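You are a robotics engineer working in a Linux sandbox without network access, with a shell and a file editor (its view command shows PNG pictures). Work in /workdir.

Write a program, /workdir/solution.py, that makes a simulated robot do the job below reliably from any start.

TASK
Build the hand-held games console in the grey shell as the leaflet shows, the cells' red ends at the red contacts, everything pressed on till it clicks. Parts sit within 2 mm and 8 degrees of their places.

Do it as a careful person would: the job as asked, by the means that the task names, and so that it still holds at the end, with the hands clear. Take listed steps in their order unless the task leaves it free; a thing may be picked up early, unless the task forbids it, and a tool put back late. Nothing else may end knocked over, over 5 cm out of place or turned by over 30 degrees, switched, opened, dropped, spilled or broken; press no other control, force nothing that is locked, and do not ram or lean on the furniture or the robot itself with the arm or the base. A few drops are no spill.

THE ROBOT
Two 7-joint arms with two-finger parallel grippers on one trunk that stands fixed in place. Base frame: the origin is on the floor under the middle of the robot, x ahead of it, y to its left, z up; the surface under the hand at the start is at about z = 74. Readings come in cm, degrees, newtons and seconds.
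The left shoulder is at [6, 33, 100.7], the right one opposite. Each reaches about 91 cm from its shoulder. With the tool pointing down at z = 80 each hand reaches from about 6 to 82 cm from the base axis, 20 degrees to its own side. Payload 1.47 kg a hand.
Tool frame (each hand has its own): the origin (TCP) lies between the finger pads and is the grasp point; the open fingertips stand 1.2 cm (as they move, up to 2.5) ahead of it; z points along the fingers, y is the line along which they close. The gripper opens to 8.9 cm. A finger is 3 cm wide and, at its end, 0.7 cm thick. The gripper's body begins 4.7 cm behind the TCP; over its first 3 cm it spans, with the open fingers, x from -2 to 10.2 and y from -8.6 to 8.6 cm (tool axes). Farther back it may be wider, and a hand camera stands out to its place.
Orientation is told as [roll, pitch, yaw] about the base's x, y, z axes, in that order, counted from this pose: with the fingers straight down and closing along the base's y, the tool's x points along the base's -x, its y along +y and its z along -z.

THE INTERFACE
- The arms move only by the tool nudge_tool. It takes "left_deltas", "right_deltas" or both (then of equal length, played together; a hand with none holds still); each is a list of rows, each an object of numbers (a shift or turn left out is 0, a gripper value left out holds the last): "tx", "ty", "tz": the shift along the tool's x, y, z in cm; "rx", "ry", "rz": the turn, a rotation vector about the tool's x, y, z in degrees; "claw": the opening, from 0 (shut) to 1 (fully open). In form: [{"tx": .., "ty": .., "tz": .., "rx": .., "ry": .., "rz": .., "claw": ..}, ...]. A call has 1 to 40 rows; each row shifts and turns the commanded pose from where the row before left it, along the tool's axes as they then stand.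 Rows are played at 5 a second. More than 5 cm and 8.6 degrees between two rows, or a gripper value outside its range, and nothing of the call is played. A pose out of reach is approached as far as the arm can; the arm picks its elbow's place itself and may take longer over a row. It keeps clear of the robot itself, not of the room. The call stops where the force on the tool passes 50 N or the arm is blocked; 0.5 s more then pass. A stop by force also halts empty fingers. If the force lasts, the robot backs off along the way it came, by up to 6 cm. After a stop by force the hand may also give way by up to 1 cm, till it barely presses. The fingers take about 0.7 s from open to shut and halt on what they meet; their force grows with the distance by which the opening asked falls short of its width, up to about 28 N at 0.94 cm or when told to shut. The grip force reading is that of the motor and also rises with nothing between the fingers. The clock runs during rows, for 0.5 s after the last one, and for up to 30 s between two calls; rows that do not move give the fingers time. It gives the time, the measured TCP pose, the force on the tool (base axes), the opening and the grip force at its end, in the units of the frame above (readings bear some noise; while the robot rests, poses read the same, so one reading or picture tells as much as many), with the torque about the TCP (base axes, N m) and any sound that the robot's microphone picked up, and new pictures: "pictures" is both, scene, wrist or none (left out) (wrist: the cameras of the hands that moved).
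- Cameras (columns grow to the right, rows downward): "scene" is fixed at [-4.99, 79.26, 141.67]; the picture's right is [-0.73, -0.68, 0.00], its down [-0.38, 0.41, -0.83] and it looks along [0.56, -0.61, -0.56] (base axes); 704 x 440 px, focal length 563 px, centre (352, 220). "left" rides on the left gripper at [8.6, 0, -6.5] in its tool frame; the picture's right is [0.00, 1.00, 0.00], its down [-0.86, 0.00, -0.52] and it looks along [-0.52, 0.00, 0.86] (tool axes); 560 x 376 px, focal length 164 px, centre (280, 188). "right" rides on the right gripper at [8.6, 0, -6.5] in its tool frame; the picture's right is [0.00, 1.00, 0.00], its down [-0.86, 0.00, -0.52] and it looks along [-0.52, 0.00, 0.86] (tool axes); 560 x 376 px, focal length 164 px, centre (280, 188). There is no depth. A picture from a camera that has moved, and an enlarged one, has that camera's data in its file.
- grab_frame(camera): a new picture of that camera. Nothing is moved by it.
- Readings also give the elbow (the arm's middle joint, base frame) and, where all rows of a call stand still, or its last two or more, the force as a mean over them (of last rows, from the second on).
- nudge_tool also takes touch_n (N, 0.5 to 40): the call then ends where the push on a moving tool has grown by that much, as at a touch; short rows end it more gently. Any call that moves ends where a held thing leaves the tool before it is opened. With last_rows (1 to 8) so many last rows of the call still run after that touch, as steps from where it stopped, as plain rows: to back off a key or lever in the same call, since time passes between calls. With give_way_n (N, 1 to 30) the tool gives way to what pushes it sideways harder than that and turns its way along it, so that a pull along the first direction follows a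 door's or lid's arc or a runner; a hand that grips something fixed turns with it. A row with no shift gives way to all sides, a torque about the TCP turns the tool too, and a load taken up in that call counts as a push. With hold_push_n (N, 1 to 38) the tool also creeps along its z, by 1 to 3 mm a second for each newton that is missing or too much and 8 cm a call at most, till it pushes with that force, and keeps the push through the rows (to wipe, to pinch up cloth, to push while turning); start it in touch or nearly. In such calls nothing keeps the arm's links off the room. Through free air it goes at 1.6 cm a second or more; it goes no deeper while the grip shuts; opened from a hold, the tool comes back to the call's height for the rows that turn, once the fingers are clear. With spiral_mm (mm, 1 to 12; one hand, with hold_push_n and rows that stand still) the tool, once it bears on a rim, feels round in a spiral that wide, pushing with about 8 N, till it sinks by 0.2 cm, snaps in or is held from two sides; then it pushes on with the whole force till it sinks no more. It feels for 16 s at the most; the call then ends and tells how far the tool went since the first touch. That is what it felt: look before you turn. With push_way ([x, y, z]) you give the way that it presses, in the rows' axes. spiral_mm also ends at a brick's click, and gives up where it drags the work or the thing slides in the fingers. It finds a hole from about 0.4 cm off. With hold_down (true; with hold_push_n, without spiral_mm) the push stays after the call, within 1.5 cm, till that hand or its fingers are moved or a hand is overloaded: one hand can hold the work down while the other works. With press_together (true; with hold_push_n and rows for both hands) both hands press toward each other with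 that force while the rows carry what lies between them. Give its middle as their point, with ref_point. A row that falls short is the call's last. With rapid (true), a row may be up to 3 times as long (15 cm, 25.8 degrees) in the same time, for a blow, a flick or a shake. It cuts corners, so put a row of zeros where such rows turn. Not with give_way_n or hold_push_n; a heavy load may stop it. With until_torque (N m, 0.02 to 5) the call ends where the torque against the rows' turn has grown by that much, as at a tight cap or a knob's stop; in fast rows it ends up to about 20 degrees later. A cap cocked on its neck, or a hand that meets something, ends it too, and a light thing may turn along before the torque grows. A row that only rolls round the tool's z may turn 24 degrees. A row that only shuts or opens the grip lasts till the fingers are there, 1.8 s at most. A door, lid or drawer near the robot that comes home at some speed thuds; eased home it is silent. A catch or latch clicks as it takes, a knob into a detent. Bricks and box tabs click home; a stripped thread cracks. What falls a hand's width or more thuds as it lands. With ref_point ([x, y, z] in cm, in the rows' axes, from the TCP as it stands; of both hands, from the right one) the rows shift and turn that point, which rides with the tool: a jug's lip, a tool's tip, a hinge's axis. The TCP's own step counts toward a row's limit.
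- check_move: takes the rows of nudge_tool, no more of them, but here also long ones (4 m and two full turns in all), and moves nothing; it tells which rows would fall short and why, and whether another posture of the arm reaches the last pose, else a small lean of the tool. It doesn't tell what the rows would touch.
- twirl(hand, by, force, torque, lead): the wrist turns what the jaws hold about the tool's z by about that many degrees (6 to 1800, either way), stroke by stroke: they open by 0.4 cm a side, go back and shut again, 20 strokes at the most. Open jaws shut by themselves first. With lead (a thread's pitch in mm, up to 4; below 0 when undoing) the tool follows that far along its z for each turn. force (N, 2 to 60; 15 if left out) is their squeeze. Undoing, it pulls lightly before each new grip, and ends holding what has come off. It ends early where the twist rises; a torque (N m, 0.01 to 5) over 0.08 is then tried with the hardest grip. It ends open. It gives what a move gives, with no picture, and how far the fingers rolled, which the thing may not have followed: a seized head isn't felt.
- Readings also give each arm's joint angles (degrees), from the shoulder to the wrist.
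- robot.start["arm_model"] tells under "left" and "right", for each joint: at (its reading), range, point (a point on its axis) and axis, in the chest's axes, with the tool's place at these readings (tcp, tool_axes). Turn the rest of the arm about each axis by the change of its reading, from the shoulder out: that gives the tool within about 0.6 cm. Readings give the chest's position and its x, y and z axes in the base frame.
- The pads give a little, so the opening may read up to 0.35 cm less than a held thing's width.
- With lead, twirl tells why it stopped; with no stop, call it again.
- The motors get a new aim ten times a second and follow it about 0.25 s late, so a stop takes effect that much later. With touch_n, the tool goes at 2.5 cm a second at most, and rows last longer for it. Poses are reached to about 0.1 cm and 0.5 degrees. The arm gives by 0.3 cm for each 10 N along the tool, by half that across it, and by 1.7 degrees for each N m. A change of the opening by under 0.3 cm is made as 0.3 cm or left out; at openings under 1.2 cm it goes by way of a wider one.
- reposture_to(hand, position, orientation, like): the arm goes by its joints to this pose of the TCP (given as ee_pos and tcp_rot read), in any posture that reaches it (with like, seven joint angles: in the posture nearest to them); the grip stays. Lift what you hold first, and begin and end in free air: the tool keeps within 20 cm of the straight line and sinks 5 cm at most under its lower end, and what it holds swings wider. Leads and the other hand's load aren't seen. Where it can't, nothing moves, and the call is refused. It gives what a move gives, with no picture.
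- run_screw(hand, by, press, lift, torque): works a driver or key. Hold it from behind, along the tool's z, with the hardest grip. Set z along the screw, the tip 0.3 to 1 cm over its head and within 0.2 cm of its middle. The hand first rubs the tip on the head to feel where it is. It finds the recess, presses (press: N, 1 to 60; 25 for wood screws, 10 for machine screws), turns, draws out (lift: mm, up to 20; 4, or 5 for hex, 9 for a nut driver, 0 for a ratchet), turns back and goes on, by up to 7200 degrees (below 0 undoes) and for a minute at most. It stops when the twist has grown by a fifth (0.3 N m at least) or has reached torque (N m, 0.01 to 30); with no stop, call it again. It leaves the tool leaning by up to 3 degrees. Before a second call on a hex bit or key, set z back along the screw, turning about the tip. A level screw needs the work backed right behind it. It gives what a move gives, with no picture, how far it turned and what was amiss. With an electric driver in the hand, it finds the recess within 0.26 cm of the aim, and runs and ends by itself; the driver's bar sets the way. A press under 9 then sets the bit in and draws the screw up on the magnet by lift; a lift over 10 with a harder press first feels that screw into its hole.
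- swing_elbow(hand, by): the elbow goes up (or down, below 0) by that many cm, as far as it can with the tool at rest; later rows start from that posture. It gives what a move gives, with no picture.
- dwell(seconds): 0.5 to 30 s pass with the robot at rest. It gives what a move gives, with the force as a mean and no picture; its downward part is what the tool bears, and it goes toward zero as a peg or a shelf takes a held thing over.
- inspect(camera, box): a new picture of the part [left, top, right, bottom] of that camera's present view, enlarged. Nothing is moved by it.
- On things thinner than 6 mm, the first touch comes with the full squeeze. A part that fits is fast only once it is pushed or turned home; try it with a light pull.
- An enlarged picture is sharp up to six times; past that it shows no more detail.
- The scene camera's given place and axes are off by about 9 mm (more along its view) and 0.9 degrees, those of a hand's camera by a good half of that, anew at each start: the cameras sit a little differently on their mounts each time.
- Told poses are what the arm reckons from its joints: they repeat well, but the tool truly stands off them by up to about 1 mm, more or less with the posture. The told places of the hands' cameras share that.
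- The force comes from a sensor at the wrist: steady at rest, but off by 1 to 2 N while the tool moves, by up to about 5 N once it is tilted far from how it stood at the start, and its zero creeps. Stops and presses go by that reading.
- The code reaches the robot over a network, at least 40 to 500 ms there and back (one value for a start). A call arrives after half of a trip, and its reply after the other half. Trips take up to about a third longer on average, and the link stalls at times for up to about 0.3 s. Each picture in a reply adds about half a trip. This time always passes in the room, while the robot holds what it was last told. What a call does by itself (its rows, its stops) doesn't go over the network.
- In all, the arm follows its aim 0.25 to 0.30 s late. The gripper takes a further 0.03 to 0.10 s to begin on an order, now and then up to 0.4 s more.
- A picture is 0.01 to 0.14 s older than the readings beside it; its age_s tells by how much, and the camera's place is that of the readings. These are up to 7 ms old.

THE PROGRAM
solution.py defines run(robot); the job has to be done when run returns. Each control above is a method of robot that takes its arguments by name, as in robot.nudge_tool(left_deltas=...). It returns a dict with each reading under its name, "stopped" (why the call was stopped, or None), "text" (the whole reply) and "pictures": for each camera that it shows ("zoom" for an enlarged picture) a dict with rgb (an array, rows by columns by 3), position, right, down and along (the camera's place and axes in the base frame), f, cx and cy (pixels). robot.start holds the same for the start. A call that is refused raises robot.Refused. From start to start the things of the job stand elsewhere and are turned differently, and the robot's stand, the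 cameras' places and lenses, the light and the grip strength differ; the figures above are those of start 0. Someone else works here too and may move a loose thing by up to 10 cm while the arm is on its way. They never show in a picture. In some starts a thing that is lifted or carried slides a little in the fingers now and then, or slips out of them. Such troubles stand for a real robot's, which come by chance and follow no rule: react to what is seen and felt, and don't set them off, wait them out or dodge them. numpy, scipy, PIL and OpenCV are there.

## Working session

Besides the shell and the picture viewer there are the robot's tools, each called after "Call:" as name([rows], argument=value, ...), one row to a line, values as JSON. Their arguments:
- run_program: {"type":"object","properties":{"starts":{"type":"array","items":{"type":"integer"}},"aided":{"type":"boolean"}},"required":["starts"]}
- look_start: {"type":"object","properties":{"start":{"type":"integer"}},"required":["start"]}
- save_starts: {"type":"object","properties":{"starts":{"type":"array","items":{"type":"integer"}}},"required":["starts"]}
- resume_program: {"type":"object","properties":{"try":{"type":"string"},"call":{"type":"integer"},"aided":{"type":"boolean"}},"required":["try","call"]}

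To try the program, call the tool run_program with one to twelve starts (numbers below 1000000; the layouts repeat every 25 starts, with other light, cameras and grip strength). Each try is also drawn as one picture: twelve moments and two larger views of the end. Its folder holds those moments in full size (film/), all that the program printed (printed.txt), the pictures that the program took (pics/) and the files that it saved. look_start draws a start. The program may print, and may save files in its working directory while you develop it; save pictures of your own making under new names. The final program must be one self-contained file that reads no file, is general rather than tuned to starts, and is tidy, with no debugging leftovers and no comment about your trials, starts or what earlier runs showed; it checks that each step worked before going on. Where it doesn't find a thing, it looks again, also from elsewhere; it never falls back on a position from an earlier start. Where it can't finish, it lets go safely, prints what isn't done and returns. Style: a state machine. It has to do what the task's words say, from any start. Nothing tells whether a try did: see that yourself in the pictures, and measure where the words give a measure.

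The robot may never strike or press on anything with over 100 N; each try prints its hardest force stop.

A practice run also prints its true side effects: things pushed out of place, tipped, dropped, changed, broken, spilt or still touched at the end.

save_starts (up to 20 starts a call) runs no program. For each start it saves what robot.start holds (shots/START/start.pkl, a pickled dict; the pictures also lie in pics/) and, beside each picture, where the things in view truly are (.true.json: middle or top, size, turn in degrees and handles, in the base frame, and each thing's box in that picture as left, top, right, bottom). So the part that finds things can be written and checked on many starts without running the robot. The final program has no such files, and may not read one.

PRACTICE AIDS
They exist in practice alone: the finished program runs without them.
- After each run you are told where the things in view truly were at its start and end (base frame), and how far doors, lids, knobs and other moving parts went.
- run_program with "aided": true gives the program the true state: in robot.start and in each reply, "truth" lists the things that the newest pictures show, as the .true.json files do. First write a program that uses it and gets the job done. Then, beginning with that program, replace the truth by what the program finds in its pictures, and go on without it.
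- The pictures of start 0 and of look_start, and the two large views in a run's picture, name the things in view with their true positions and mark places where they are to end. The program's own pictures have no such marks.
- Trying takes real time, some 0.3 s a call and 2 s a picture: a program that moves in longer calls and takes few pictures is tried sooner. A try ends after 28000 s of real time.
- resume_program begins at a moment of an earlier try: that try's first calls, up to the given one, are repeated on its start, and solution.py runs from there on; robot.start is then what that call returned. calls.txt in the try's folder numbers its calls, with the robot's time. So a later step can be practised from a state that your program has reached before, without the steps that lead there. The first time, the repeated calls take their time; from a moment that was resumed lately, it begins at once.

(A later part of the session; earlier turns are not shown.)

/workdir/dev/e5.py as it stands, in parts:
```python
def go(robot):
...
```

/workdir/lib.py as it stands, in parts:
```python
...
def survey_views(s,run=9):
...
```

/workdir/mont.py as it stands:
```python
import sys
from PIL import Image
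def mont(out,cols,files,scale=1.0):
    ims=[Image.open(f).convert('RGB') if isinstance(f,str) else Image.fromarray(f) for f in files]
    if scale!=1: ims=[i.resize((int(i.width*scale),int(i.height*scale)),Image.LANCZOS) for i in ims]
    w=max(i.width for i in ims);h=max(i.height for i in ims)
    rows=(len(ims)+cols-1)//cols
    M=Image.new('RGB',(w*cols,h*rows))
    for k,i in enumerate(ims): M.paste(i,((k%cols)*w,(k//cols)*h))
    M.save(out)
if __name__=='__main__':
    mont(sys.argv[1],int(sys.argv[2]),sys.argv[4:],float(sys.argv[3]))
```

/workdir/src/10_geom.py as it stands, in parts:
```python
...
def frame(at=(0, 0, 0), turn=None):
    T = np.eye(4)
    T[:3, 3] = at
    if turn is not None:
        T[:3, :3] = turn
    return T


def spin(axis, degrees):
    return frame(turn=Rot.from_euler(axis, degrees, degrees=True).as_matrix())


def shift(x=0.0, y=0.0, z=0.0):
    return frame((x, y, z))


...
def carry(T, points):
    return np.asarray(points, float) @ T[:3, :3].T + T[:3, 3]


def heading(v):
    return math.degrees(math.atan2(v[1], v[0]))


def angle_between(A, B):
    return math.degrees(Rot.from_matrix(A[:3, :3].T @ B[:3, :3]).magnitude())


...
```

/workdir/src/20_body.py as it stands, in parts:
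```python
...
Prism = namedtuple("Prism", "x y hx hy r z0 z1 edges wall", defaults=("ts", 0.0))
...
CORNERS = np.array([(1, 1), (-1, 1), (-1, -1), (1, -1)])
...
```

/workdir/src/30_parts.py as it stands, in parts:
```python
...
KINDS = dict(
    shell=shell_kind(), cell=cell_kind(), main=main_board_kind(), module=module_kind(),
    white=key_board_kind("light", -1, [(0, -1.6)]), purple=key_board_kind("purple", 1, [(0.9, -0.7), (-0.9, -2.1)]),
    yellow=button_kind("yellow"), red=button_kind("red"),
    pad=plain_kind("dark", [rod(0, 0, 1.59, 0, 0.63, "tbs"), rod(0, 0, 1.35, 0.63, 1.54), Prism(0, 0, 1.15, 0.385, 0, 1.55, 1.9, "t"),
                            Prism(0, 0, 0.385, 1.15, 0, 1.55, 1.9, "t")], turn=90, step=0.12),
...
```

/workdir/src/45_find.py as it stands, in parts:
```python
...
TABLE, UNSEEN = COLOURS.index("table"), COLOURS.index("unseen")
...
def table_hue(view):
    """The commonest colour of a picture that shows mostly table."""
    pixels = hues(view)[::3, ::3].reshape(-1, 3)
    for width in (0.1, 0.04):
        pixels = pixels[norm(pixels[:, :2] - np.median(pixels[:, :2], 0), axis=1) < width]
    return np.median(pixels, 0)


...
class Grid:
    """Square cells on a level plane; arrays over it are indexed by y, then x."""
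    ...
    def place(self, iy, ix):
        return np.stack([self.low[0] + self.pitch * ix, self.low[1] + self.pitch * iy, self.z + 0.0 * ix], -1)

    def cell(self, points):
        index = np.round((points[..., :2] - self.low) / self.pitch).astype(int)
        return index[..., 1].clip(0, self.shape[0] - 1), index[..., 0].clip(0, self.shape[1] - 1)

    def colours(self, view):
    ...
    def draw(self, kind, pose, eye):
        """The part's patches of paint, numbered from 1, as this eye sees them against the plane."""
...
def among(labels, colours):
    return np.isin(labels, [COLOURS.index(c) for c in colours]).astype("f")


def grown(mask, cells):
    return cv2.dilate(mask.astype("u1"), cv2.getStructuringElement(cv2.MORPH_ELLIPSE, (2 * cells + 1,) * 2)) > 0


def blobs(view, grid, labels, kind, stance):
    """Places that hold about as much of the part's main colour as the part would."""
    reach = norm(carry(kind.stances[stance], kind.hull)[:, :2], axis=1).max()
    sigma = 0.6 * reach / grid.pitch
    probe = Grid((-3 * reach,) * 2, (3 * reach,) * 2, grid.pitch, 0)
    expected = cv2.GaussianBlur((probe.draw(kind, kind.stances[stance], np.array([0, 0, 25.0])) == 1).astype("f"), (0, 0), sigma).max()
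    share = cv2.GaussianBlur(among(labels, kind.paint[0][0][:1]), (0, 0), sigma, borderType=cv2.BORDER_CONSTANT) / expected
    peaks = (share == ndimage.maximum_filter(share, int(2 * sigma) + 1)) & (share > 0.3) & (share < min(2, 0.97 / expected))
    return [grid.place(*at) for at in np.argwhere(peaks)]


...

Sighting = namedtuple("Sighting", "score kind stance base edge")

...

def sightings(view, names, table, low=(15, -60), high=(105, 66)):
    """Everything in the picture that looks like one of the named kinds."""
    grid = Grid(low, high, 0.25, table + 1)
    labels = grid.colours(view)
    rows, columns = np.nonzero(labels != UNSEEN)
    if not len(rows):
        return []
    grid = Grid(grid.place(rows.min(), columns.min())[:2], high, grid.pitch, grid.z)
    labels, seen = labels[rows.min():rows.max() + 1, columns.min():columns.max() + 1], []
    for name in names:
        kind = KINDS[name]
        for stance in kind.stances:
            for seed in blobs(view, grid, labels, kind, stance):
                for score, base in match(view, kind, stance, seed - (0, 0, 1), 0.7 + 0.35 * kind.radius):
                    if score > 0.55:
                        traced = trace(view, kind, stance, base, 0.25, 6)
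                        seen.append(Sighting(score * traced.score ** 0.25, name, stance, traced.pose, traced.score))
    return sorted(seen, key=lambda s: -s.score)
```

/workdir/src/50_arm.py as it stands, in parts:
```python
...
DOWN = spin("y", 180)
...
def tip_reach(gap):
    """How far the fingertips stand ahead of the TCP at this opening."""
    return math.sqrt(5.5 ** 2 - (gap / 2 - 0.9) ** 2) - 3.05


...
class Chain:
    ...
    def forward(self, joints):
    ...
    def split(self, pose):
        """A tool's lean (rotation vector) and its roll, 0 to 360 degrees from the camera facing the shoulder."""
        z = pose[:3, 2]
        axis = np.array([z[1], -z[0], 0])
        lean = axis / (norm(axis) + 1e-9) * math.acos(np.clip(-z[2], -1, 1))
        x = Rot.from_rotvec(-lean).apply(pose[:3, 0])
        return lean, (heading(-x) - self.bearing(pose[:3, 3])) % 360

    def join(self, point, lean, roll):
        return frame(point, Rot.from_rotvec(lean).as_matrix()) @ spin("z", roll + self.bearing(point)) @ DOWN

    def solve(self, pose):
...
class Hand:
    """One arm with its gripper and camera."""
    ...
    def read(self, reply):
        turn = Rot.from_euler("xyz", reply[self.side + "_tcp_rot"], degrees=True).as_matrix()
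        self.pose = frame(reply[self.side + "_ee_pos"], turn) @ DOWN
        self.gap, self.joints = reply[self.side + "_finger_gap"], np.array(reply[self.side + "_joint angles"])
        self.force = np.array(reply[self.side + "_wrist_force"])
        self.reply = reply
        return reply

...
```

```bash
cd /workdir
python - <<'EOF'
s=open('src/45_find.py').read()
s=s.replace("share = cv2.GaussianBlur(among(labels, kind.paint[0][0][:1])","share = cv2.GaussianBlur(among(labels, kind.paint[0][0])")
s=s.replace('''Sighting = namedtuple("Sighting", "score kind stance base edge")''','''Sighting = namedtuple("Sighting", "score kind stance base edge")''')
s=s.replace('def sightings(view, names, table,','def sightings(view, kinds, table,').replace('''    for name in names:
        kind = KINDS[name]
''','''    for kind in kinds:
''').replace("** 0.25, name, stance","** 0.25, kind, stance").replace('like one of the named kinds','like one of these kinds')
open('src/45_find.py','w').write(s)
EOF
cat >> src/30_parts.py <<'EOF'

# How a part is taken as it rests in its mounting stance: turns of the hand (0 closes along y), middle and width of the grip,
# height of the fingertips, their least height when the hand leans, and how far the grip may slide along the part.
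Grip = namedtuple("Grip", "turns x y width tip floor slide", defaults=(0.0,))
ALONG_Y, ALONG_X, ANY_WAY = (0, 180), (90, 270), tuple(range(0, 360, 15))
GRIPS = dict(
    shell=Grip(ALONG_Y, 0, 1.7, 5.8, 0.8, 0.3), cell=Grip(ALONG_Y, 0, 0, 1.84, 0.42, 0.15, 1.0),
    main=Grip(ALONG_Y, -0.2, 0, 3.44, 0.3, 0.2, 0.9), module=Grip(ALONG_Y, 0.2, 0, 2.2, 0.8, 0.74, 0.9),
    white=Grip(ALONG_X, 0, 1.2, 4.28, 0.42, 0.2, 0.9), purple=Grip(ALONG_X, 0, 1.2, 4.28, 0.42, 0.2, 0.9),
    yellow=Grip(ANY_WAY, 0, 0, 1.3, 0.8, 0.3), red=Grip(ANY_WAY, 0, 0, 1.3, 0.8, 0.3), pad=Grip(ANY_WAY, 0, 0, 2.7, 0.78, 0.3),
    orange=Grip(ALONG_X, 0, 0, 5.6, 0.6, 0.15, 2.0), cream=Grip(ALONG_X, 0, 0, 5.6, 0.6, 0.15, 2.0),
    screen=Grip(ALONG_Y, 0, 0, 5.8, 0.6, 0.15, 2.5), cap=Grip(ANY_WAY, 0, 0, 1.9, 0.55, 0.2))
LYING_BUTTON = [Grip(ALONG_Y, -0.4, 0, 1.57, 0.2, 0.1, 0.7), Grip(ALONG_X, 0, 0, 1.95, 0.2, 0.12, 0.7)]

# The leaflet's steps: what goes in, on which part, where on that part, and how far above its seat it first meets something.
Step = namedtuple("Step", "title kind parent seat entry")
STEPS = [
    Step("left cell", "cell", "shell", shift(-8.5, 0, 0.28) @ spin("z", 90), 2.3),
    Step("right cell", "cell", "shell", shift(8.5, 0, 0.28) @ spin("z", 90), 2.3),
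    Step("main board", "main", "shell", shift(0, 1.7, 2.25), 0.55),
    Step("computer module", "module", "main", shift(0, 0, 0.2), 0.55),
    Step("white key board", "white", "shell", shift(-8.5, 0, 2.25), 0.55),
    Step("purple key board", "purple", "shell", shift(8.5, 0, 2.25), 0.55),
    Step("yellow button", "yellow", "purple", shift(-0.9, -2.1, 0.5), 0.6),
    Step("red button", "red", "purple", shift(0.9, -0.7, 0.5), 0.6),
    Step("direction pad", "pad", "white", shift(0, -1.6, 0.5), 0.6),
    Step("orange grip cover", "orange", "shell", shift(-8.5, 0, 2.25), 2.7),
    Step("cream grip cover", "cream", "shell", shift(8.5, 0, 2.25), 2.7),
    Step("screen cover", "screen", "shell", shift(0, 1.7, 2.25), 1.9),
    Step("left thumb cap", "cap", "white", shift(0, 2.2, 1.95), 0.7),
    Step("right thumb cap", "cap", "purple", shift(0, 2.2, 1.95), 0.7)]
EOF
cat > src/60_bench.py <<'EOF'


# ---------------------------------------------------------------- what stands where

class Thing:
    """One part. It rests in a stance on a base (its place and turn); once it is built in, fixed is that base in the shell's axes."""

    def __init__(self, name):
        self.name, self.kind = name, KINDS[name]
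        self.mounting = "lying" if name == "cell" else "upright"
        self.stance, self.base, self.fixed = self.mounting, None, None

    @property
    def rest(self):
        return self.kind.stances[self.stance]

    def blocks(self, base=None):
        """Upright blocks that hold it: middle, x axis, half sizes, corner radius and top."""
        base, prisms = self.base if base is None else base, self.kind.body.prisms
        if self.stance != "upright":
            high = carry(self.rest, self.kind.hull).max(0)
            prisms = [Prism(0, 0, high[0], high[1], 0, 0, high[2])]
        p = np.array([prism[:7] for prism in prisms])
        tops = carry(base, p[:, [0, 1, 6]])
        return np.c_[tops[:, :2], np.tile(base[:2, 0] / norm(base[:2, 0]), (len(p), 1)), p[:, 2:5], tops[:, 2]]

    def footprint(self):
        """Points all over its underside, in the axes of its base."""
        high = carry(self.rest, self.kind.hull).max(0)
        x, y = np.meshgrid(*[np.linspace(-h, h, int(2 * h) + 2) for h in high[:2]])
        return np.c_[x.ravel(), y.ravel(), np.zeros(x.size)]


def distances(points, blocks):
    """How far each point is from the nearest of the blocks."""
    if not len(blocks):
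        return np.full(len(points), 99.0)
    dx, dy = points[:, :1] - blocks[:, 0], points[:, 1:2] - blocks[:, 1]
    u = np.abs(dx * blocks[:, 2] + dy * blocks[:, 3]) - blocks[:, 4] + blocks[:, 6]
    v = np.abs(dy * blocks[:, 2] - dx * blocks[:, 3]) - blocks[:, 5] + blocks[:, 6]
    beside = np.hypot(u.clip(0), v.clip(0)) + np.maximum(u, v).clip(None, 0) - blocks[:, 6]
    return np.maximum(beside, 2 * (points[:, 2:] - blocks[:, 7])).min(1)


class Bench:
    """The table, its parts, and a relief of all else that stands on or round it."""

    def __init__(self, level):
        self.level = level
        self.things = [Thing(name) for name in ["shell"] + [step.kind for step in STEPS] + ["rest"]]
        self.shell = self.things[0]
        self.grid = Grid((15, -62), (110, 80), 0.25, level)
        self.relief, self.inland = np.zeros(self.grid.shape), np.zeros(self.grid.shape)

    def named(self, name):
        return next(thing for thing in self.things if thing.name == name)

    def loose(self):
        return [thing for thing in self.things if thing.fixed is None and thing is not self.shell]

    def place_shell(self, base):
        self.shell.base = base
        for thing in self.things:
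            if thing.fixed is not None:
                thing.base = base @ thing.fixed

    def blocks(self, *skip):
        return np.vstack([np.zeros((0, 8))] + [t.blocks() for t in self.things if t.base is not None and t not in skip])

    def assign(self, seen, things):
        """Gives each of the things its best sighting that no other thing stands on, large ones first."""
        for thing in things:
            thing.base = None
        for thing in sorted(things, key=lambda t: (t.name == "rest", -t.kind.radius)):
            mates = [t for t in self.things if {t.name, thing.name} == {"cell", "rest"}]
            blocks = self.blocks(*mates)
            for sighting in seen:
                spot = np.r_[sighting.base[:2, 3], self.level][None]
                if sighting.kind is thing.kind and sighting.score > 0.62 and distances(spot, blocks)[0] > 0.3:
                    thing.stance, thing.base = sighting.stance, sighting.base
                    break

    def chart(self, views):
        """Whatever is neither table nor part counts as rising from its near edge, as the leaflet does."""
        table, other = np.zeros((2, *self.grid.shape), bool)
        for view in views:
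            labels, parts = self.grid.colours(view), np.zeros(self.grid.shape, bool)
            for thing in self.things:
                if thing.base is not None:
                    parts |= self.grid.draw(thing.kind, thing.base @ thing.rest, view.pose[:3, 3]) > 0
            table |= ndimage.binary_opening(labels == TABLE, iterations=3)
            other |= (labels != TABLE) & (labels != UNSEEN) & ~grown(parts, 4)
        for thing in self.things:
            if thing.base is not None:
                table |= grown(self.grid.draw(thing.kind, thing.base @ thing.rest, thing.base[:3, 3] + (0, 0, 99)), 2)
        free = ~ndimage.binary_opening(~table, iterations=3)
        self.inland = ndimage.distance_transform_edt(np.pad(free, 1))[1:-1, 1:-1] * self.grid.pitch
        x = self.grid.place(*np.indices(self.grid.shape))[..., 0]
        solid = ~free & ((free.cumsum(1) > 20) | ~free.any(1, keepdims=True))
        start = np.where(solid, x, 999).min(1)
        start = ndimage.grey_erosion(start, structure=-0.3 * self.grid.pitch * np.abs(np.arange(-24, 25)))
        self.relief = ndimage.maximum_filter(np.where(solid, np.clip(1.8 * (x - start[:, None]), 3, 28), 0), 7)

    def clears(self, points):
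        """Whether the points are above the table and all that is not a part."""
        return (points[:, 2] > self.level + self.relief[self.grid.cell(points)]).all()
EOF
cat > src/65_plan.py <<'EOF'


# ---------------------------------------------------------------- choosing grips and places

# hold is the tool's pose in the axes of the part's base; goal is where that base is to go.
Plan = namedtuple("Plan", "cost hand grip hold gap goal")


def fingertips(gap):
    a = np.radians([0, 30, 60, 90])
    x, back = np.r_[0, 0.4, 0.8, 1.2 + 0.4 * np.sin(a), 1.6], np.r_[0, 0, 0, 0.4 - 0.4 * np.cos(a), 1.5]
    side = [(u, gap / 2 + v, tip_reach(gap) - w) for u, w in zip(x, back) for v in (0, 0.36, 0.72)]
    side += [(u, gap / 2 + 1.4, tip_reach(gap) - w) for u, w in ((0, 0.85), (0.4, 0.9), (0.8, 1.3), (0.8, 2.8))]
    return np.vstack([np.array(side) * (u, v, 1) for u, v in CORNERS])


def gripper_points(gap):
    """Points on the outside of the fingers, their links, the camera and the gripper's body."""
    tip = tip_reach(gap)
    links = [(2 * u, v * (gap / 2 + out), tip - back) for u, v in CORNERS for out, back in ((1.5, 3.5), (2.4, 4.6), (4.2, 7))]
    camera = [(x, y, z) for x, z in ((4, -4.7), (7, -4.7), (10.3, -4.7), (10.3, -9)) for y in (-4, 0, 4)]
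    body = [(r * math.cos(a), r * math.sin(a), z) for r, z in ((4.5, -7.7), (5.5, -13), (5.5, -19)) for a in np.arange(8) * math.pi / 4]
    return np.vstack([fingertips(gap), links, camera, body])


def holding(grip, turn, pitch=0, roll=0, along=0):
    """The tool's pose for this grip, in the axes of the part's base."""
    pose = spin("z", turn) @ shift(along) @ spin("y", pitch) @ spin("x", roll) @ DOWN @ shift(z=-tip_reach(grip.width))
    lowest = min(carry(pose, fingertips(gap))[:, 2].min() for gap in (grip.width, grip.width + 1))
    return shift(grip.x, grip.y, (grip.floor if pitch or roll else grip.tip) - lowest) @ pose


class Planner:
    def __init__(self, bench, hands):
        self.bench, self.hands = bench, hands

    def strain(self, hand, pose, bend=42):
        """How awkward a pose is for the arm; infinite where it is out of reach, out of the arm's lane or near a wall."""
        y = pose[1, 3] if hand.side == "left" else 10 - pose[1, 3]
        if y < -10 or norm(pose[:3, 3] - 26.9 * pose[:3, 2] - hand.chain.shoulder) > 73:
            return math.inf
        joints = hand.chain.solve(pose)
        if joints is None or joints[3] < bend or abs(joints[4]) > 80 or joints[5] < 12 or abs(joints[6]) > 160:
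            return math.inf
        points = hand.chain.forward(joints)[1]
        if points[3, 1] < -36 or not self.bench.clears(points[4] + 7 * np.vstack([np.eye(3), -np.eye(3)])):
            return math.inf
        return (max(0, abs(joints[6]) - 130) / 30 + max(0, 65 - joints[3]) / 25 + max(0, 25 - joints[5]) / 15
                + max(0, abs(joints[4]) - 40) / 40 + max(0, 10 - y) / 40)

    def cost(self, hand, pose, gap, blocks, room=0.25, bend=42):
        """What speaks against bringing the tool straight down to this pose."""
        points = carry(pose, gripper_points(gap))
        free = distances(points, blocks).min()
        if free < room or not self.bench.clears(points):
            return math.inf
        return self.strain(hand, pose, bend) + self.strain(hand, shift(z=5) @ pose, bend - 8) / 4 + 0.3 / (free + 0.1)

    def pick(self, thing, base, hand, grip, hold):
        """The cheapest way of taking the part with this hold, among openings of the fingers."""
        blocks = self.bench.blocks(thing, *[t for t in self.bench.things if t.name == "rest" and thing.name == "cell"])
        for extra, gap in ((0, grip.width + 1.5), (1, grip.width + 0.8)):
            cost = self.cost(hand, base @ hold, gap, blocks)
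            if cost < math.inf:
                return Plan(cost + extra, hand, grip, hold, gap, None)
        return Plan(math.inf, hand, grip, hold, None, None)

    def seatings(self, thing, seat):
        """For each hand and turn of the grip, the cheapest of the part's like turns on its seat."""
        grip, blocks, costs, table = GRIPS[thing.name], self.bench.blocks(thing, self.bench.shell), {}, {}
        for hand, turn in itertools.product(self.hands, grip.turns):
            options = []
            for like in range(0, 360, 360 if thing.name == "cell" else thing.kind.turn or 15):
                key = hand, (turn + like) % 360
                if key not in costs:
                    costs[key] = self.cost(hand, seat @ holding(grip, key[1]), grip.width + 0.6, blocks, 0.0, 50)
                options.append((costs[key], like))
            cost, like = min(options)
            if cost < math.inf:
                table[hand, turn] = cost, seat @ spin("z", like)
        return table

    def direct(self, thing, base, seatings):
        """The best plan that takes the part from this base straight to its seat, if there is one."""
        grip, plans = GRIPS[thing.name], []
        for (hand, turn), (cost, goal) in seatings.items():
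            plan = self.pick(thing, base, hand, grip, holding(grip, turn))
            swing = abs(hand.chain.split(base @ plan.hold)[1] - hand.chain.split(goal @ plan.hold)[1])
            plans.append(plan._replace(cost=plan.cost + cost + swing / 400, goal=goal))
        return min((p for p in plans if p.cost < math.inf), key=lambda p: p.cost, default=None)

    def picks(self, thing):
        """Ways of taking the part only to set it down again, the more upright ones first."""
        grips = [GRIPS[thing.name]] if thing.stance == thing.mounting else LYING_BUTTON
        leans = sorted(itertools.product((0, 10, -10, 20, -20, 28, -28, 35, -35), (0, 6, -6, 12, -12)), key=lambda l: abs(l[0]) + 3 * abs(l[1]))
        plans, limit = [], math.inf
        for pitch, roll in leans:
            effort = (abs(pitch) + 3 * abs(roll)) / 15
            if effort > limit:
                break
            for hand, grip in itertools.product(self.hands, grips):
                for turn, along in itertools.product(grip.turns, {0, grip.slide, -grip.slide} if pitch or roll else {0}):
                    plan = self.pick(thing, thing.base, hand, grip, holding(grip, turn, pitch, roll, along))
                    if plan.cost < math.inf:
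                        plans.append(plan._replace(cost=plan.cost + effort + abs(along) / 4))
                        limit = min(limit, plans[-1].cost)
        return sorted(plans, key=lambda p: p.cost)

    def spots(self, thing, near):
        """Free places on the table for the part, the handiest first."""
        x, y = np.meshgrid(np.arange(28, 70, 2.0), np.arange(-26, 50, 2.0))
        points = np.c_[x.ravel(), y.ravel(), np.full(x.size, self.bench.level)]
        room = np.minimum(distances(points, self.bench.blocks(thing)), self.bench.inland[self.bench.grid.cell(points)] - 3) - thing.kind.radius
        cost = norm(points[:, :2] - near, axis=1) / 8 + np.maximum(0, 4 - room) + np.maximum(0, 40 - points[:, 0]) / 4
        return [frame(points[k]) for k in np.argsort(cost) if room[k] > 1]

    def staging(self, thing, seatings):
        """A plan that brings the part to a place from which it can go on, if there is one."""
        blocks = self.bench.blocks(thing)
        for plan in self.picks(thing)[:6]:
            shared = not any(hand is plan.hand for hand, _ in seatings)
            near = np.array([52, 5 if shared else 28 if plan.hand.side == "left" else -16])
            for spot in self.spots(thing, near)[:12]:
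                options = []
                for turn in range(0, 360, 30):
                    goal = spot @ spin("z", turn)
                    options.append((self.cost(plan.hand, goal @ plan.hold, plan.gap, blocks, 0.8), turn, goal))
                for cost, _, goal in sorted(options)[:5]:
                    if cost < math.inf and (self.direct(thing, goal, seatings) if thing.stance == thing.mounting else self.righting(thing, goal)):
                        return plan._replace(goal=goal)
        return None

    def righting(self, thing, base):
        """A plan that lifts a lying button by its flange and tips it onto its foot, if there is one."""
        grip, blocks = LYING_BUTTON[0], self.bench.blocks(thing)
        hold = holding(grip._replace(x=0.1, floor=0.12), 180, -14)
        for plan in sorted((self.pick(thing, base, hand, grip, hold) for hand in self.hands), key=lambda p: p.cost):
            if plan.cost == math.inf:
                break
            tipped = spin("y", -74)
            lowest = min(carry(tipped @ hold, fingertips(grip.width))[:, 2].min(), carry(tipped @ thing.rest, thing.kind.hull)[:, 2].min())
            for spot in self.spots(thing, np.array([48, 20 if plan.hand.side == "left" else -12]))[:25]:
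                goals = [spot @ spin("z", turn) @ shift(z=0.02 - lowest) @ tipped for turn in range(0, 360, 20)]
                costs = [self.cost(plan.hand, goal @ hold, plan.gap, blocks, 1.0) for goal in goals]
                if min(costs) < 2:
                    return plan._replace(goal=goals[np.argmin(costs)])
        return None

    def shell_plan(self):
        """A plan that sets the shell down where both hands can work on all of it."""
        bench, shell = self.bench, self.bench.shell
        cells = bench.grid.place(*np.indices(bench.grid.shape))[::2, ::2]
        room = np.array([distances(row, bench.blocks(shell)) for row in cells]).repeat(2, 0).repeat(2, 1)
        room = np.minimum(room[:bench.grid.shape[0], :bench.grid.shape[1]], bench.inland)
        x, y = np.meshgrid(np.arange(28, 66, 1.0), np.arange(-6, 17, 1.0))
        spots, options = np.c_[x.ravel(), y.ravel(), np.full(x.size, bench.level)], []
        for turn in range(0, 360, 10):
            points = spots[:, None] + carry(spin("z", turn), shell.footprint())
            free = room[bench.grid.cell(points)].min(1)
            cost = 6 / free.clip(0.01, 5) + np.abs(spots[:, 0] - 44) / 15 + np.abs(spots[:, 1] - 4) / 12
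            for hand, end in itertools.product(self.hands, (-9, 0, 9)):
                seat = spots + carry(spin("z", turn), [end, 0, 0])
                away = seat - hand.chain.shoulder
                roll = (turn - np.degrees(np.arctan2(away[:, 1], away[:, 0]))) % 90
                cost += 0.2 * (np.minimum(roll, 90 - roll) < 22) + 2 * (norm(away[:, :2], axis=1) > 68) + (np.abs(seat[:, 1] - 5) > 13)
            options += [(cost[k], frame(spots[k]) @ spin("z", turn)) for k in np.argsort(cost)[:8] if free[k] > 1]
        picks, blocks = self.picks(shell)[:4], bench.blocks(shell)
        plans = [plan._replace(goal=goal, cost=cost + plan.cost / 2 + self.cost(plan.hand, goal @ plan.hold, plan.gap, blocks) / 2
                               + angle_between(goal, shell.base) / 600)
                 for cost, goal in sorted(options, key=lambda o: o[0])[:30] for plan in picks]
        return min((p for p in plans if p.cost < math.inf), key=lambda p: p.cost, default=None)
EOF
cat > t.py <<'EOF'
from lib import *
import os
class R: pass
def bench_of(s):
    f='/tmp/bench%d.pkl'%s; b=Bench(74); V,T=survey_views(s)
    for i,v in enumerate(V): v.table=table_hue(V[2 if i<3 else 3])
    if not os.path.exists(f):
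        seen=sorted([x for v in V for x in sightings(v,KINDS.values(),74)],key=lambda x:-x.score); b.assign(seen,b.things)
        pickle.dump([(t.stance,t.base) for t in b.things],open(f,'wb'))
    for t,(a,c) in zip(b.things,pickle.load(open(f,'rb'))): t.stance,t.base=a,c
    b.chart(V); r=R(); r.start=pickle.load(open(f'shots/{s}/start.pkl','rb'))
    return b,[Hand(r,'left'),Hand(r,'right')]
def pic(b):
    im=np.dstack([np.clip(b.relief*8+40*(b.relief>0),0,255),np.clip(b.inland*30,0,120),0*b.relief]).astype('u1')
    for t in b.things:
        if t.base is not None: im[b.grid.draw(t.kind,t.base@t.rest,t.base[:3,3]+(0,0,99))>0]=(200,200,255)
    return im
def desc(p,t): 
    T=t.base@p.hold; return '%s c%.1f lean%.0f'%(p.hand.side[0],p.cost,math.degrees(math.acos(min(1,-T[2,2]))))
if __name__=='__main__':
  for s in map(int,sys.argv[1:]):
    b,H=bench_of(s); P=Planner(b,H); im=pic(b); t0=time.time(); out=[]
    p=P.shell_plan(); out.append('shell '+desc(p,b.shell)+' ->%.0f,%.0f y%.0f'%(*p.goal[:2,3],heading(p.goal[:3,0]))); b.place_shell(p.goal); im[(pic(b)[...,2]>0)&(im[...,2]==0)]=(255,255,0)
    cv2.imwrite('/tmp/map%d.png'%s,im.transpose(1,0,2)[::-1,::-1,::-1])
    for st in STEPS:
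        t=[t for t in b.loose() if t.name==st.kind][0]; seat=b.named(st.parent).base@st.seat; S=P.seatings(t,seat); o=st.kind+':'
        for k in range(4):
            if t.stance==t.mounting and (p:=P.direct(t,t.base,S)): o+=' '+p.hand.side[0]+'%.1f'%p.cost; break
            if t.stance!=t.mounting and (p:=P.righting(t,t.base)): o+=' right(%s)'%desc(p,t); t.stance='upright'; t.base=shift(*p.goal[:2,3],74); continue
            if (p:=P.staging(t,S)): o+=' stage(%s)'%desc(p,t); t.base=p.goal; continue
            o+=' FAIL seatings%d'%len(S); break
        out.append(o); t.fixed=inv(b.shell.base)@seat; t.base=seat; t.stance=t.mounting
    print(s,'%.0fs'%(time.time()-t0),'; '.join(out))
EOF
cp t.py dev/t_plan.py; export OMP_NUM_THREADS=1 OPENBLAS_NUM_THREADS=1; (python t.py 1 3 4 6 > /tmp/a.txt 2>&1 &  python t.py 7 9 10 11 >/tmp/b.txt 2>&1; wait); cat /tmp/a.txt /tmp/b.txt; python mont.py v/a.png 3 1 /tmp/map{1,3,4,6,7,9,10,11}.png
```

```text
1 6s shell l c2.0 lean0 ->36,4 y-90; cell: l0.1; cell: l0.7; main: stage(l c3.1 lean35) l0.6; module: r1.2; white: l1.3; purple: r0.5; yellow: right(l c0.3 lean14) l0.9; red: right(l c1.0 lean14) l1.4; pad: l0.5; orange: l0.3; cream: r0.7; screen: r0.6; cap: r0.7; cap: l0.8
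3 8s shell l c2.5 lean0 ->33,4 y-90; cell: l0.5; cell: l0.8; main: l0.4; module: r0.8; white: l1.2; purple: r0.8; yellow: stage(r c2.1 lean28) right(r c0.2 lean14) r0.5; red: right(r c0.1 lean14) r0.9; pad: l1.1; orange: l0.6; cream: r0.5; screen: r0.4; cap: stage(r c1.1 lean10) r0.7; cap: stage(l c1.9 lean28) l0.8
4 5s shell l c1.7 lean0 ->39,4 y-90; cell: l0.8; cell: l0.9; main: l0.5; module: r1.1; white: stage(l c1.6 lean6) l0.8; purple: r0.7; yellow: right(r c1.1 lean14) r0.4; red: right(r c0.5 lean14) r0.9; pad: l0.5; orange: stage(l c1.8 lean20) l0.5; cream: r0.9; screen: stage(l c4.8 lean23) l0.5; cap: r0.7; cap: l0.8
6 6s shell l c1.9 lean0 ->36,4 y-80; cell: l0.5; cell: l0.8; main: stage(l c1.5 lean10) l0.4; module: stage(r c2.3 lean28) r0.8; white: l0.5; purple: r0.5; yellow: right(l c0.4 lean14) l0.8; red: right(r c0.1 lean14) r0.9; pad: l0.5; orange: stage(l c1.8 lean20) l0.4; cream: stage(r c1.9 lean20) r0.7; screen: r0.7; cap: r0.7; cap: l1.9
7 4s shell r c1.4 lean0 ->44,4 y170; cell: l0.7; cell: l0.7; main: l0.7; module: r1.0; white: l1.1; purple: stage(r c2.5 lean28) r0.7; yellow: right(r c0.4 lean14) r0.8; red: right(r c0.2 lean14) r1.1; pad: l1.7; orange: l0.9; cream: r0.8; screen: stage(r c1.6 lean10) r0.5; cap: l0.8; cap: r0.4
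9 5s shell l c2.4 lean0 ->40,4 y0; cell: l0.6; cell: l0.3; main: l0.5; module: r0.8; white: l0.7; purple: l0.9; yellow: right(r c0.1 lean14) r0.5; red: right(r c0.1 lean14) r1.0; pad: l1.0; orange: stage(l c4.8 lean35) l0.9; cream: stage(l c2.7 lean28) l0.6; screen: stage(r c1.5 lean6) r0.5; cap: l0.4; cap: stage(l c0.8 lean10) l0.4
10 8s shell l c2.3 lean0 ->44,14 y180; cell: l0.5; cell: l0.1; main: stage(l c1.6 lean10) l0.3; module: r1.1; white: l0.9; purple: l1.1; yellow: stage(r c0.1 lean0) right(r c0.4 lean14) r0.9; red: right(r c0.3 lean14) r1.3; pad: l0.5; orange: stage(l c1.5 lean20) l0.7; cream: stage(r c2.9 lean12) r0.8; screen: stage(l c1.4 lean6) l0.4; cap: stage(l c0.9 lean10) l0.3; cap: r0.7
11 7s shell l c2.7 lean0 ->32,4 y-90; cell: l1.0; cell: l0.8; main: l0.5; module: l1.3; white: l0.6; purple: r0.6; yellow: stage(l c0.5 lean0) right(l c0.0 lean14) l0.8; red: stage(r c2.2 lean28) right(r c0.1 lean14) r0.9; pad: l1.6; orange: stage(l c3.1 lean35) l0.5; cream: r0.5; screen: r0.6; cap: r0.7; cap: r0.7
```

View /workdir/v/a.png

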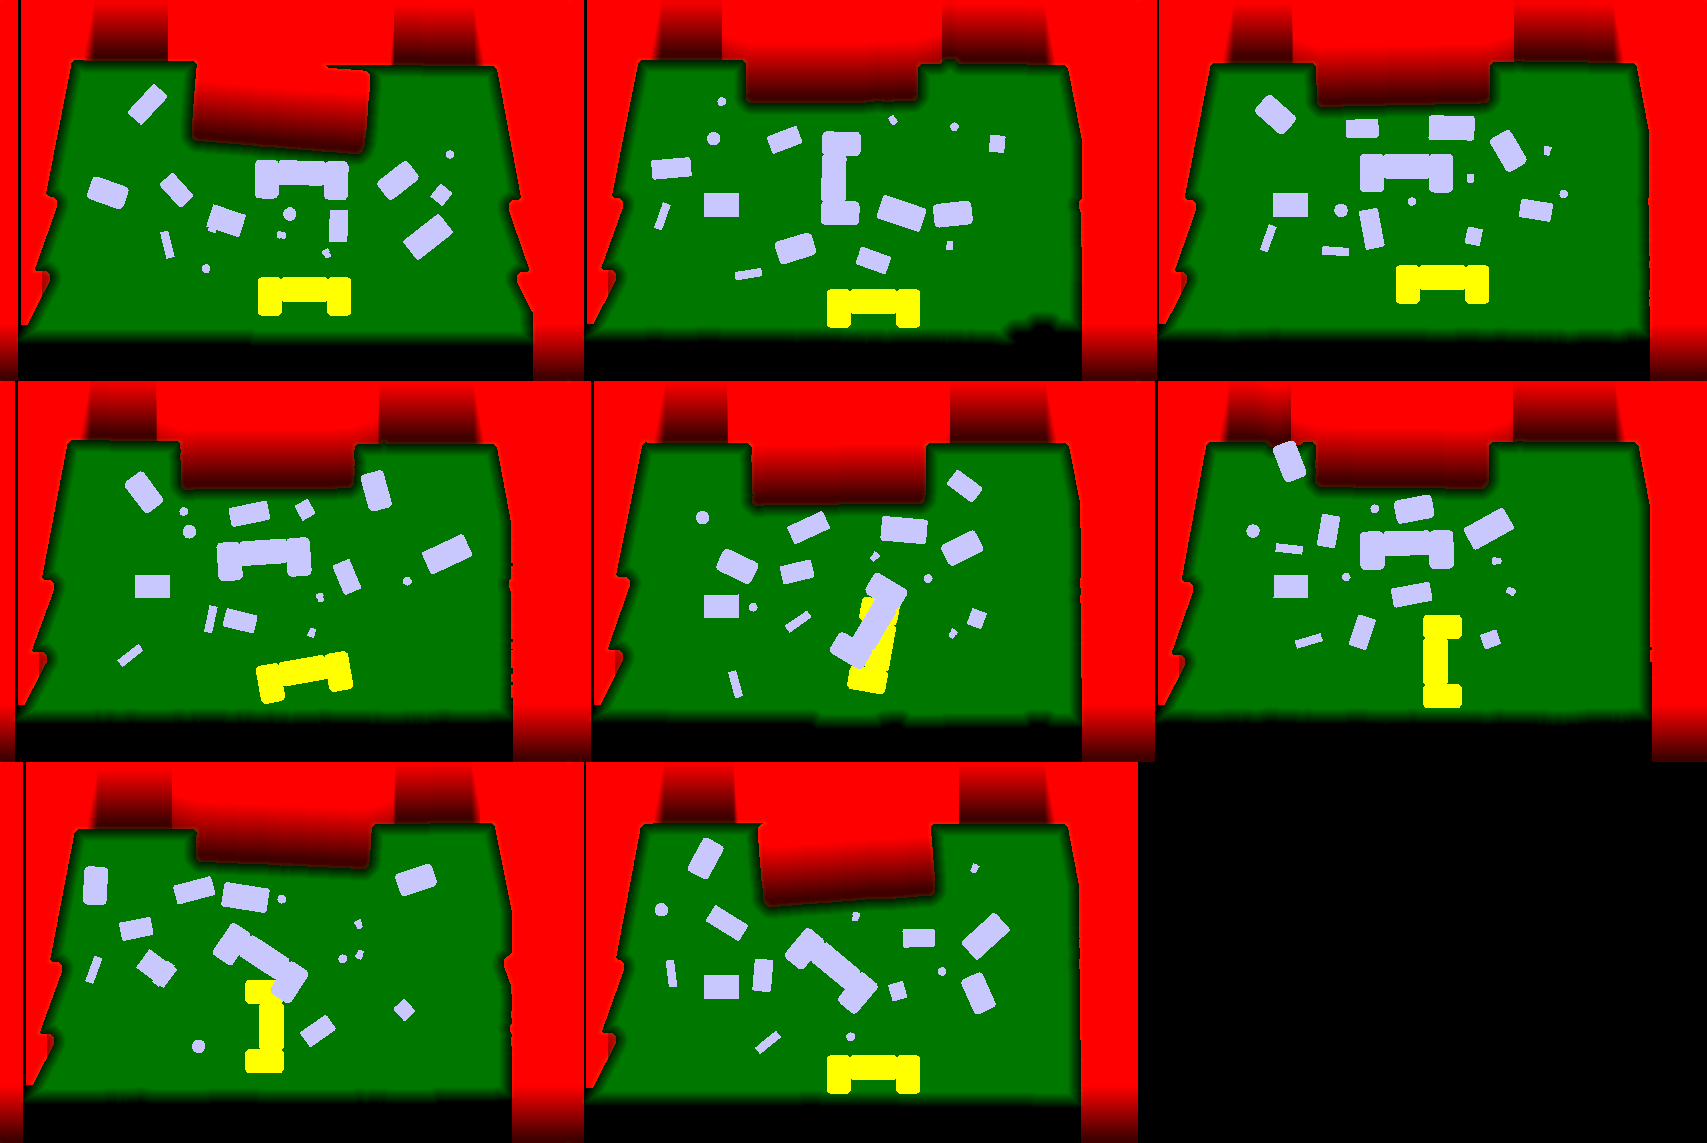

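```bash
cd /workdir && ls -la . src dev && wc -l src/* && cat mk.sh dev/log.py
```

```text
.:
total 144
drwxr-xr-x 10 agent agent  4096 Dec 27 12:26 .
drwxr-xr-x 22 root  root   4096 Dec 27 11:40 ..
drwxr-xr-x  2 agent agent  4096 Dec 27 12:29 __pycache__
-rw-r--r--  1 agent agent   293 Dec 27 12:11 cal006.pkl
drwxr-xr-x  2 agent agent  4096 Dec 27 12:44 dev
-rw-r--r--  1 agent agent  2146 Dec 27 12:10 dims.py
-rw-r--r--  1 agent agent  3318 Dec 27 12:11 dims2.py
-rw-r--r--  1 agent agent   835 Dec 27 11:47 lay.py
-rw-r--r--  1 agent agent  2502 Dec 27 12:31 lib.py
-rwxr-xr-x  1 agent agent   105 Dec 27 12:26 mk.sh
-rw-r--r--  1 agent agent   581 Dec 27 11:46 mont.py
-rw-r--r--  1 agent agent  1107 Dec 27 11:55 ortho.py
drwxr-xr-x  2 agent agent  4096 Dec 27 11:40 pics
-rw-r--r--  1 agent agent 12110 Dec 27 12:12 poses006.pkl
-rw-r--r--  1 agent agent 12110 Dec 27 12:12 poses006b.pkl
-rw-r--r--  1 agent agent   989 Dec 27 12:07 rectv.py
drwxr-xr-x 16 agent agent  4096 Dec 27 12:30 runs
drwxr-xr-x 14 agent agent  4096 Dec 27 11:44 shots
-rw-r--r--  1 agent agent   378 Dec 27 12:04 showshots.py
-rw-r--r--  1 agent agent  2599 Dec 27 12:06 sift.py
-rw-r--r--  1 agent agent 25976 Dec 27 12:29 solution.py
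drwxr-xr-x  2 agent agent  4096 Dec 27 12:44 src
drwxr-xr-x  3 agent agent  4096 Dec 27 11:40 start0
-rw-r--r--  1 agent agent  2125 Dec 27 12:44 t.py
drwxr-xr-x  2 agent agent  4096 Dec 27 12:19 v

dev:
total 52
drwxr-xr-x  2 agent agent 4096 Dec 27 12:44 .
drwxr-xr-x 10 agent agent 4096 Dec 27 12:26 ..
-rw-r--r--  1 agent agent  850 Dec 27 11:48 e1.py
-rw-r--r--  1 agent agent 1011 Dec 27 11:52 e2.py
-rw-r--r--  1 agent agent 2607 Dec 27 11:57 e3.py
-rw-r--r--  1 agent agent 2971 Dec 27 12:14 e4.py
-rw-r--r--  1 agent agent  617 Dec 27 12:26 e5.py
-rw-r--r--  1 agent agent 1833 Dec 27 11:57 kin.py
-rw-r--r--  1 agent agent 1715 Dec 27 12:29 log.py
-rw-r--r--  1 agent agent 2235 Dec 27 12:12 m0.py
-rw-r--r--  1 agent agent 2125 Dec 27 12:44 t_plan.py
-rw-r--r--  1 agent agent 1207 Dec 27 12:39 t_survey.py
-rw-r--r--  1 agent agent 2640 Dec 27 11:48 xlib.py

src:
total 84
drwxr-xr-x  2 agent agent  4096 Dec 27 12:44 .
drwxr-xr-x 10 agent agent  4096 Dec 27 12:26 ..
-rw-r--r--  1 agent agent   292 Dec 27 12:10 00_head.py
-rw-r--r--  1 agent agent   775 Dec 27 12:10 10_geom.py
-rw-r--r--  1 agent agent  4633 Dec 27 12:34 20_body.py
-rw-r--r--  1 agent agent  7298 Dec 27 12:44 30_parts.py
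-rw-r--r--  1 agent agent  6780 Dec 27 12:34 40_fit.py
-rw-r--r--  1 agent agent  8250 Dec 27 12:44 45_find.py
-rw-r--r--  1 agent agent  8704 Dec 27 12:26 50_arm.py
-rw-r--r--  1 agent agent  5332 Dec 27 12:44 60_bench.py
-rw-r--r--  1 agent agent 10756 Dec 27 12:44 65_plan.py
   10 src/00_head.py
   38 src/10_geom.py
   96 src/20_body.py
  123 src/30_parts.py
  128 src/40_fit.py
  151 src/45_find.py
  181 src/50_arm.py
  106 src/60_bench.py
  171 src/65_plan.py
 1004 total
#!/bin/bash
cd /workdir; cat src/[0-8]*.py dev/log.py $1 > solution.py; python -m py_compile solution.py

import pickle as _pk, time as _time
class _Log:
    def __init__(s,r): s._r=r; s.start=r.start; s.Refused=r.Refused; s.n=0; s.log=[('start',{},r.start)]; s.t=0; s.f=open('calls.log','w')
    def __getattr__(s,name):
        def call(**k):
            t=_time.time(); s.n+=1
            try: r=getattr(s._r,name)(**k)
            except s.Refused as e:
                print('#%d %s REFUSED %s'%(s.n,name,e),file=s.f,flush=True); raise
            s.log.append((name,k,r)); s.t=r.get('time',s.t)
            h='left' if 'left_deltas' in k else 'right' if 'right_deltas' in k else k.get('hand')
            o={a:(round(b,2) if isinstance(b,float) else b) for a,b in k.items() if 'deltas' not in a and a not in('position','like','orientation','box','hand')}
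            m='#%d t%.1f %s %s'%(s.n,s.t,name[:5],o or '')
            if h and h+'_ee_pos' in r:
                std=('time','left_','right_','chest','left joints','right joints','stops so far','truth')
                m+=' %s n%d %s %s F%s g%.2f/%.0f J3 %.0f J7 %.0f'%(h[0],len(k.get(h+'_deltas',[])),r[h+'_ee_pos'],r[h+'_tcp_rot'],r[h+'_wrist_force'],r[h+'_finger_gap'],r[h+'_grasp_force'],r[h+'_joint angles'][2],r[h+'_joint angles'][6])
                m+=' '+' | '.join(l for l in r['text'].split('\n') if not l.startswith(std))
            print(m,'rt%.1f'%(_time.time()-t),file=s.f,flush=True)
            return r
        return call
    def note(s,*a): print('   >',*a,file=s.f,flush=True)
    def save(s): _pk.dump(s.log,open('log.pkl','wb'))
np.set_printoptions(precision=2,suppress=True,linewidth=170)
np.set_printoptions(precision=2,suppress=True,linewidth=170)
def run(robot):
    robot=_Log(robot)
    try: go(robot)
    finally: robot.save()
```

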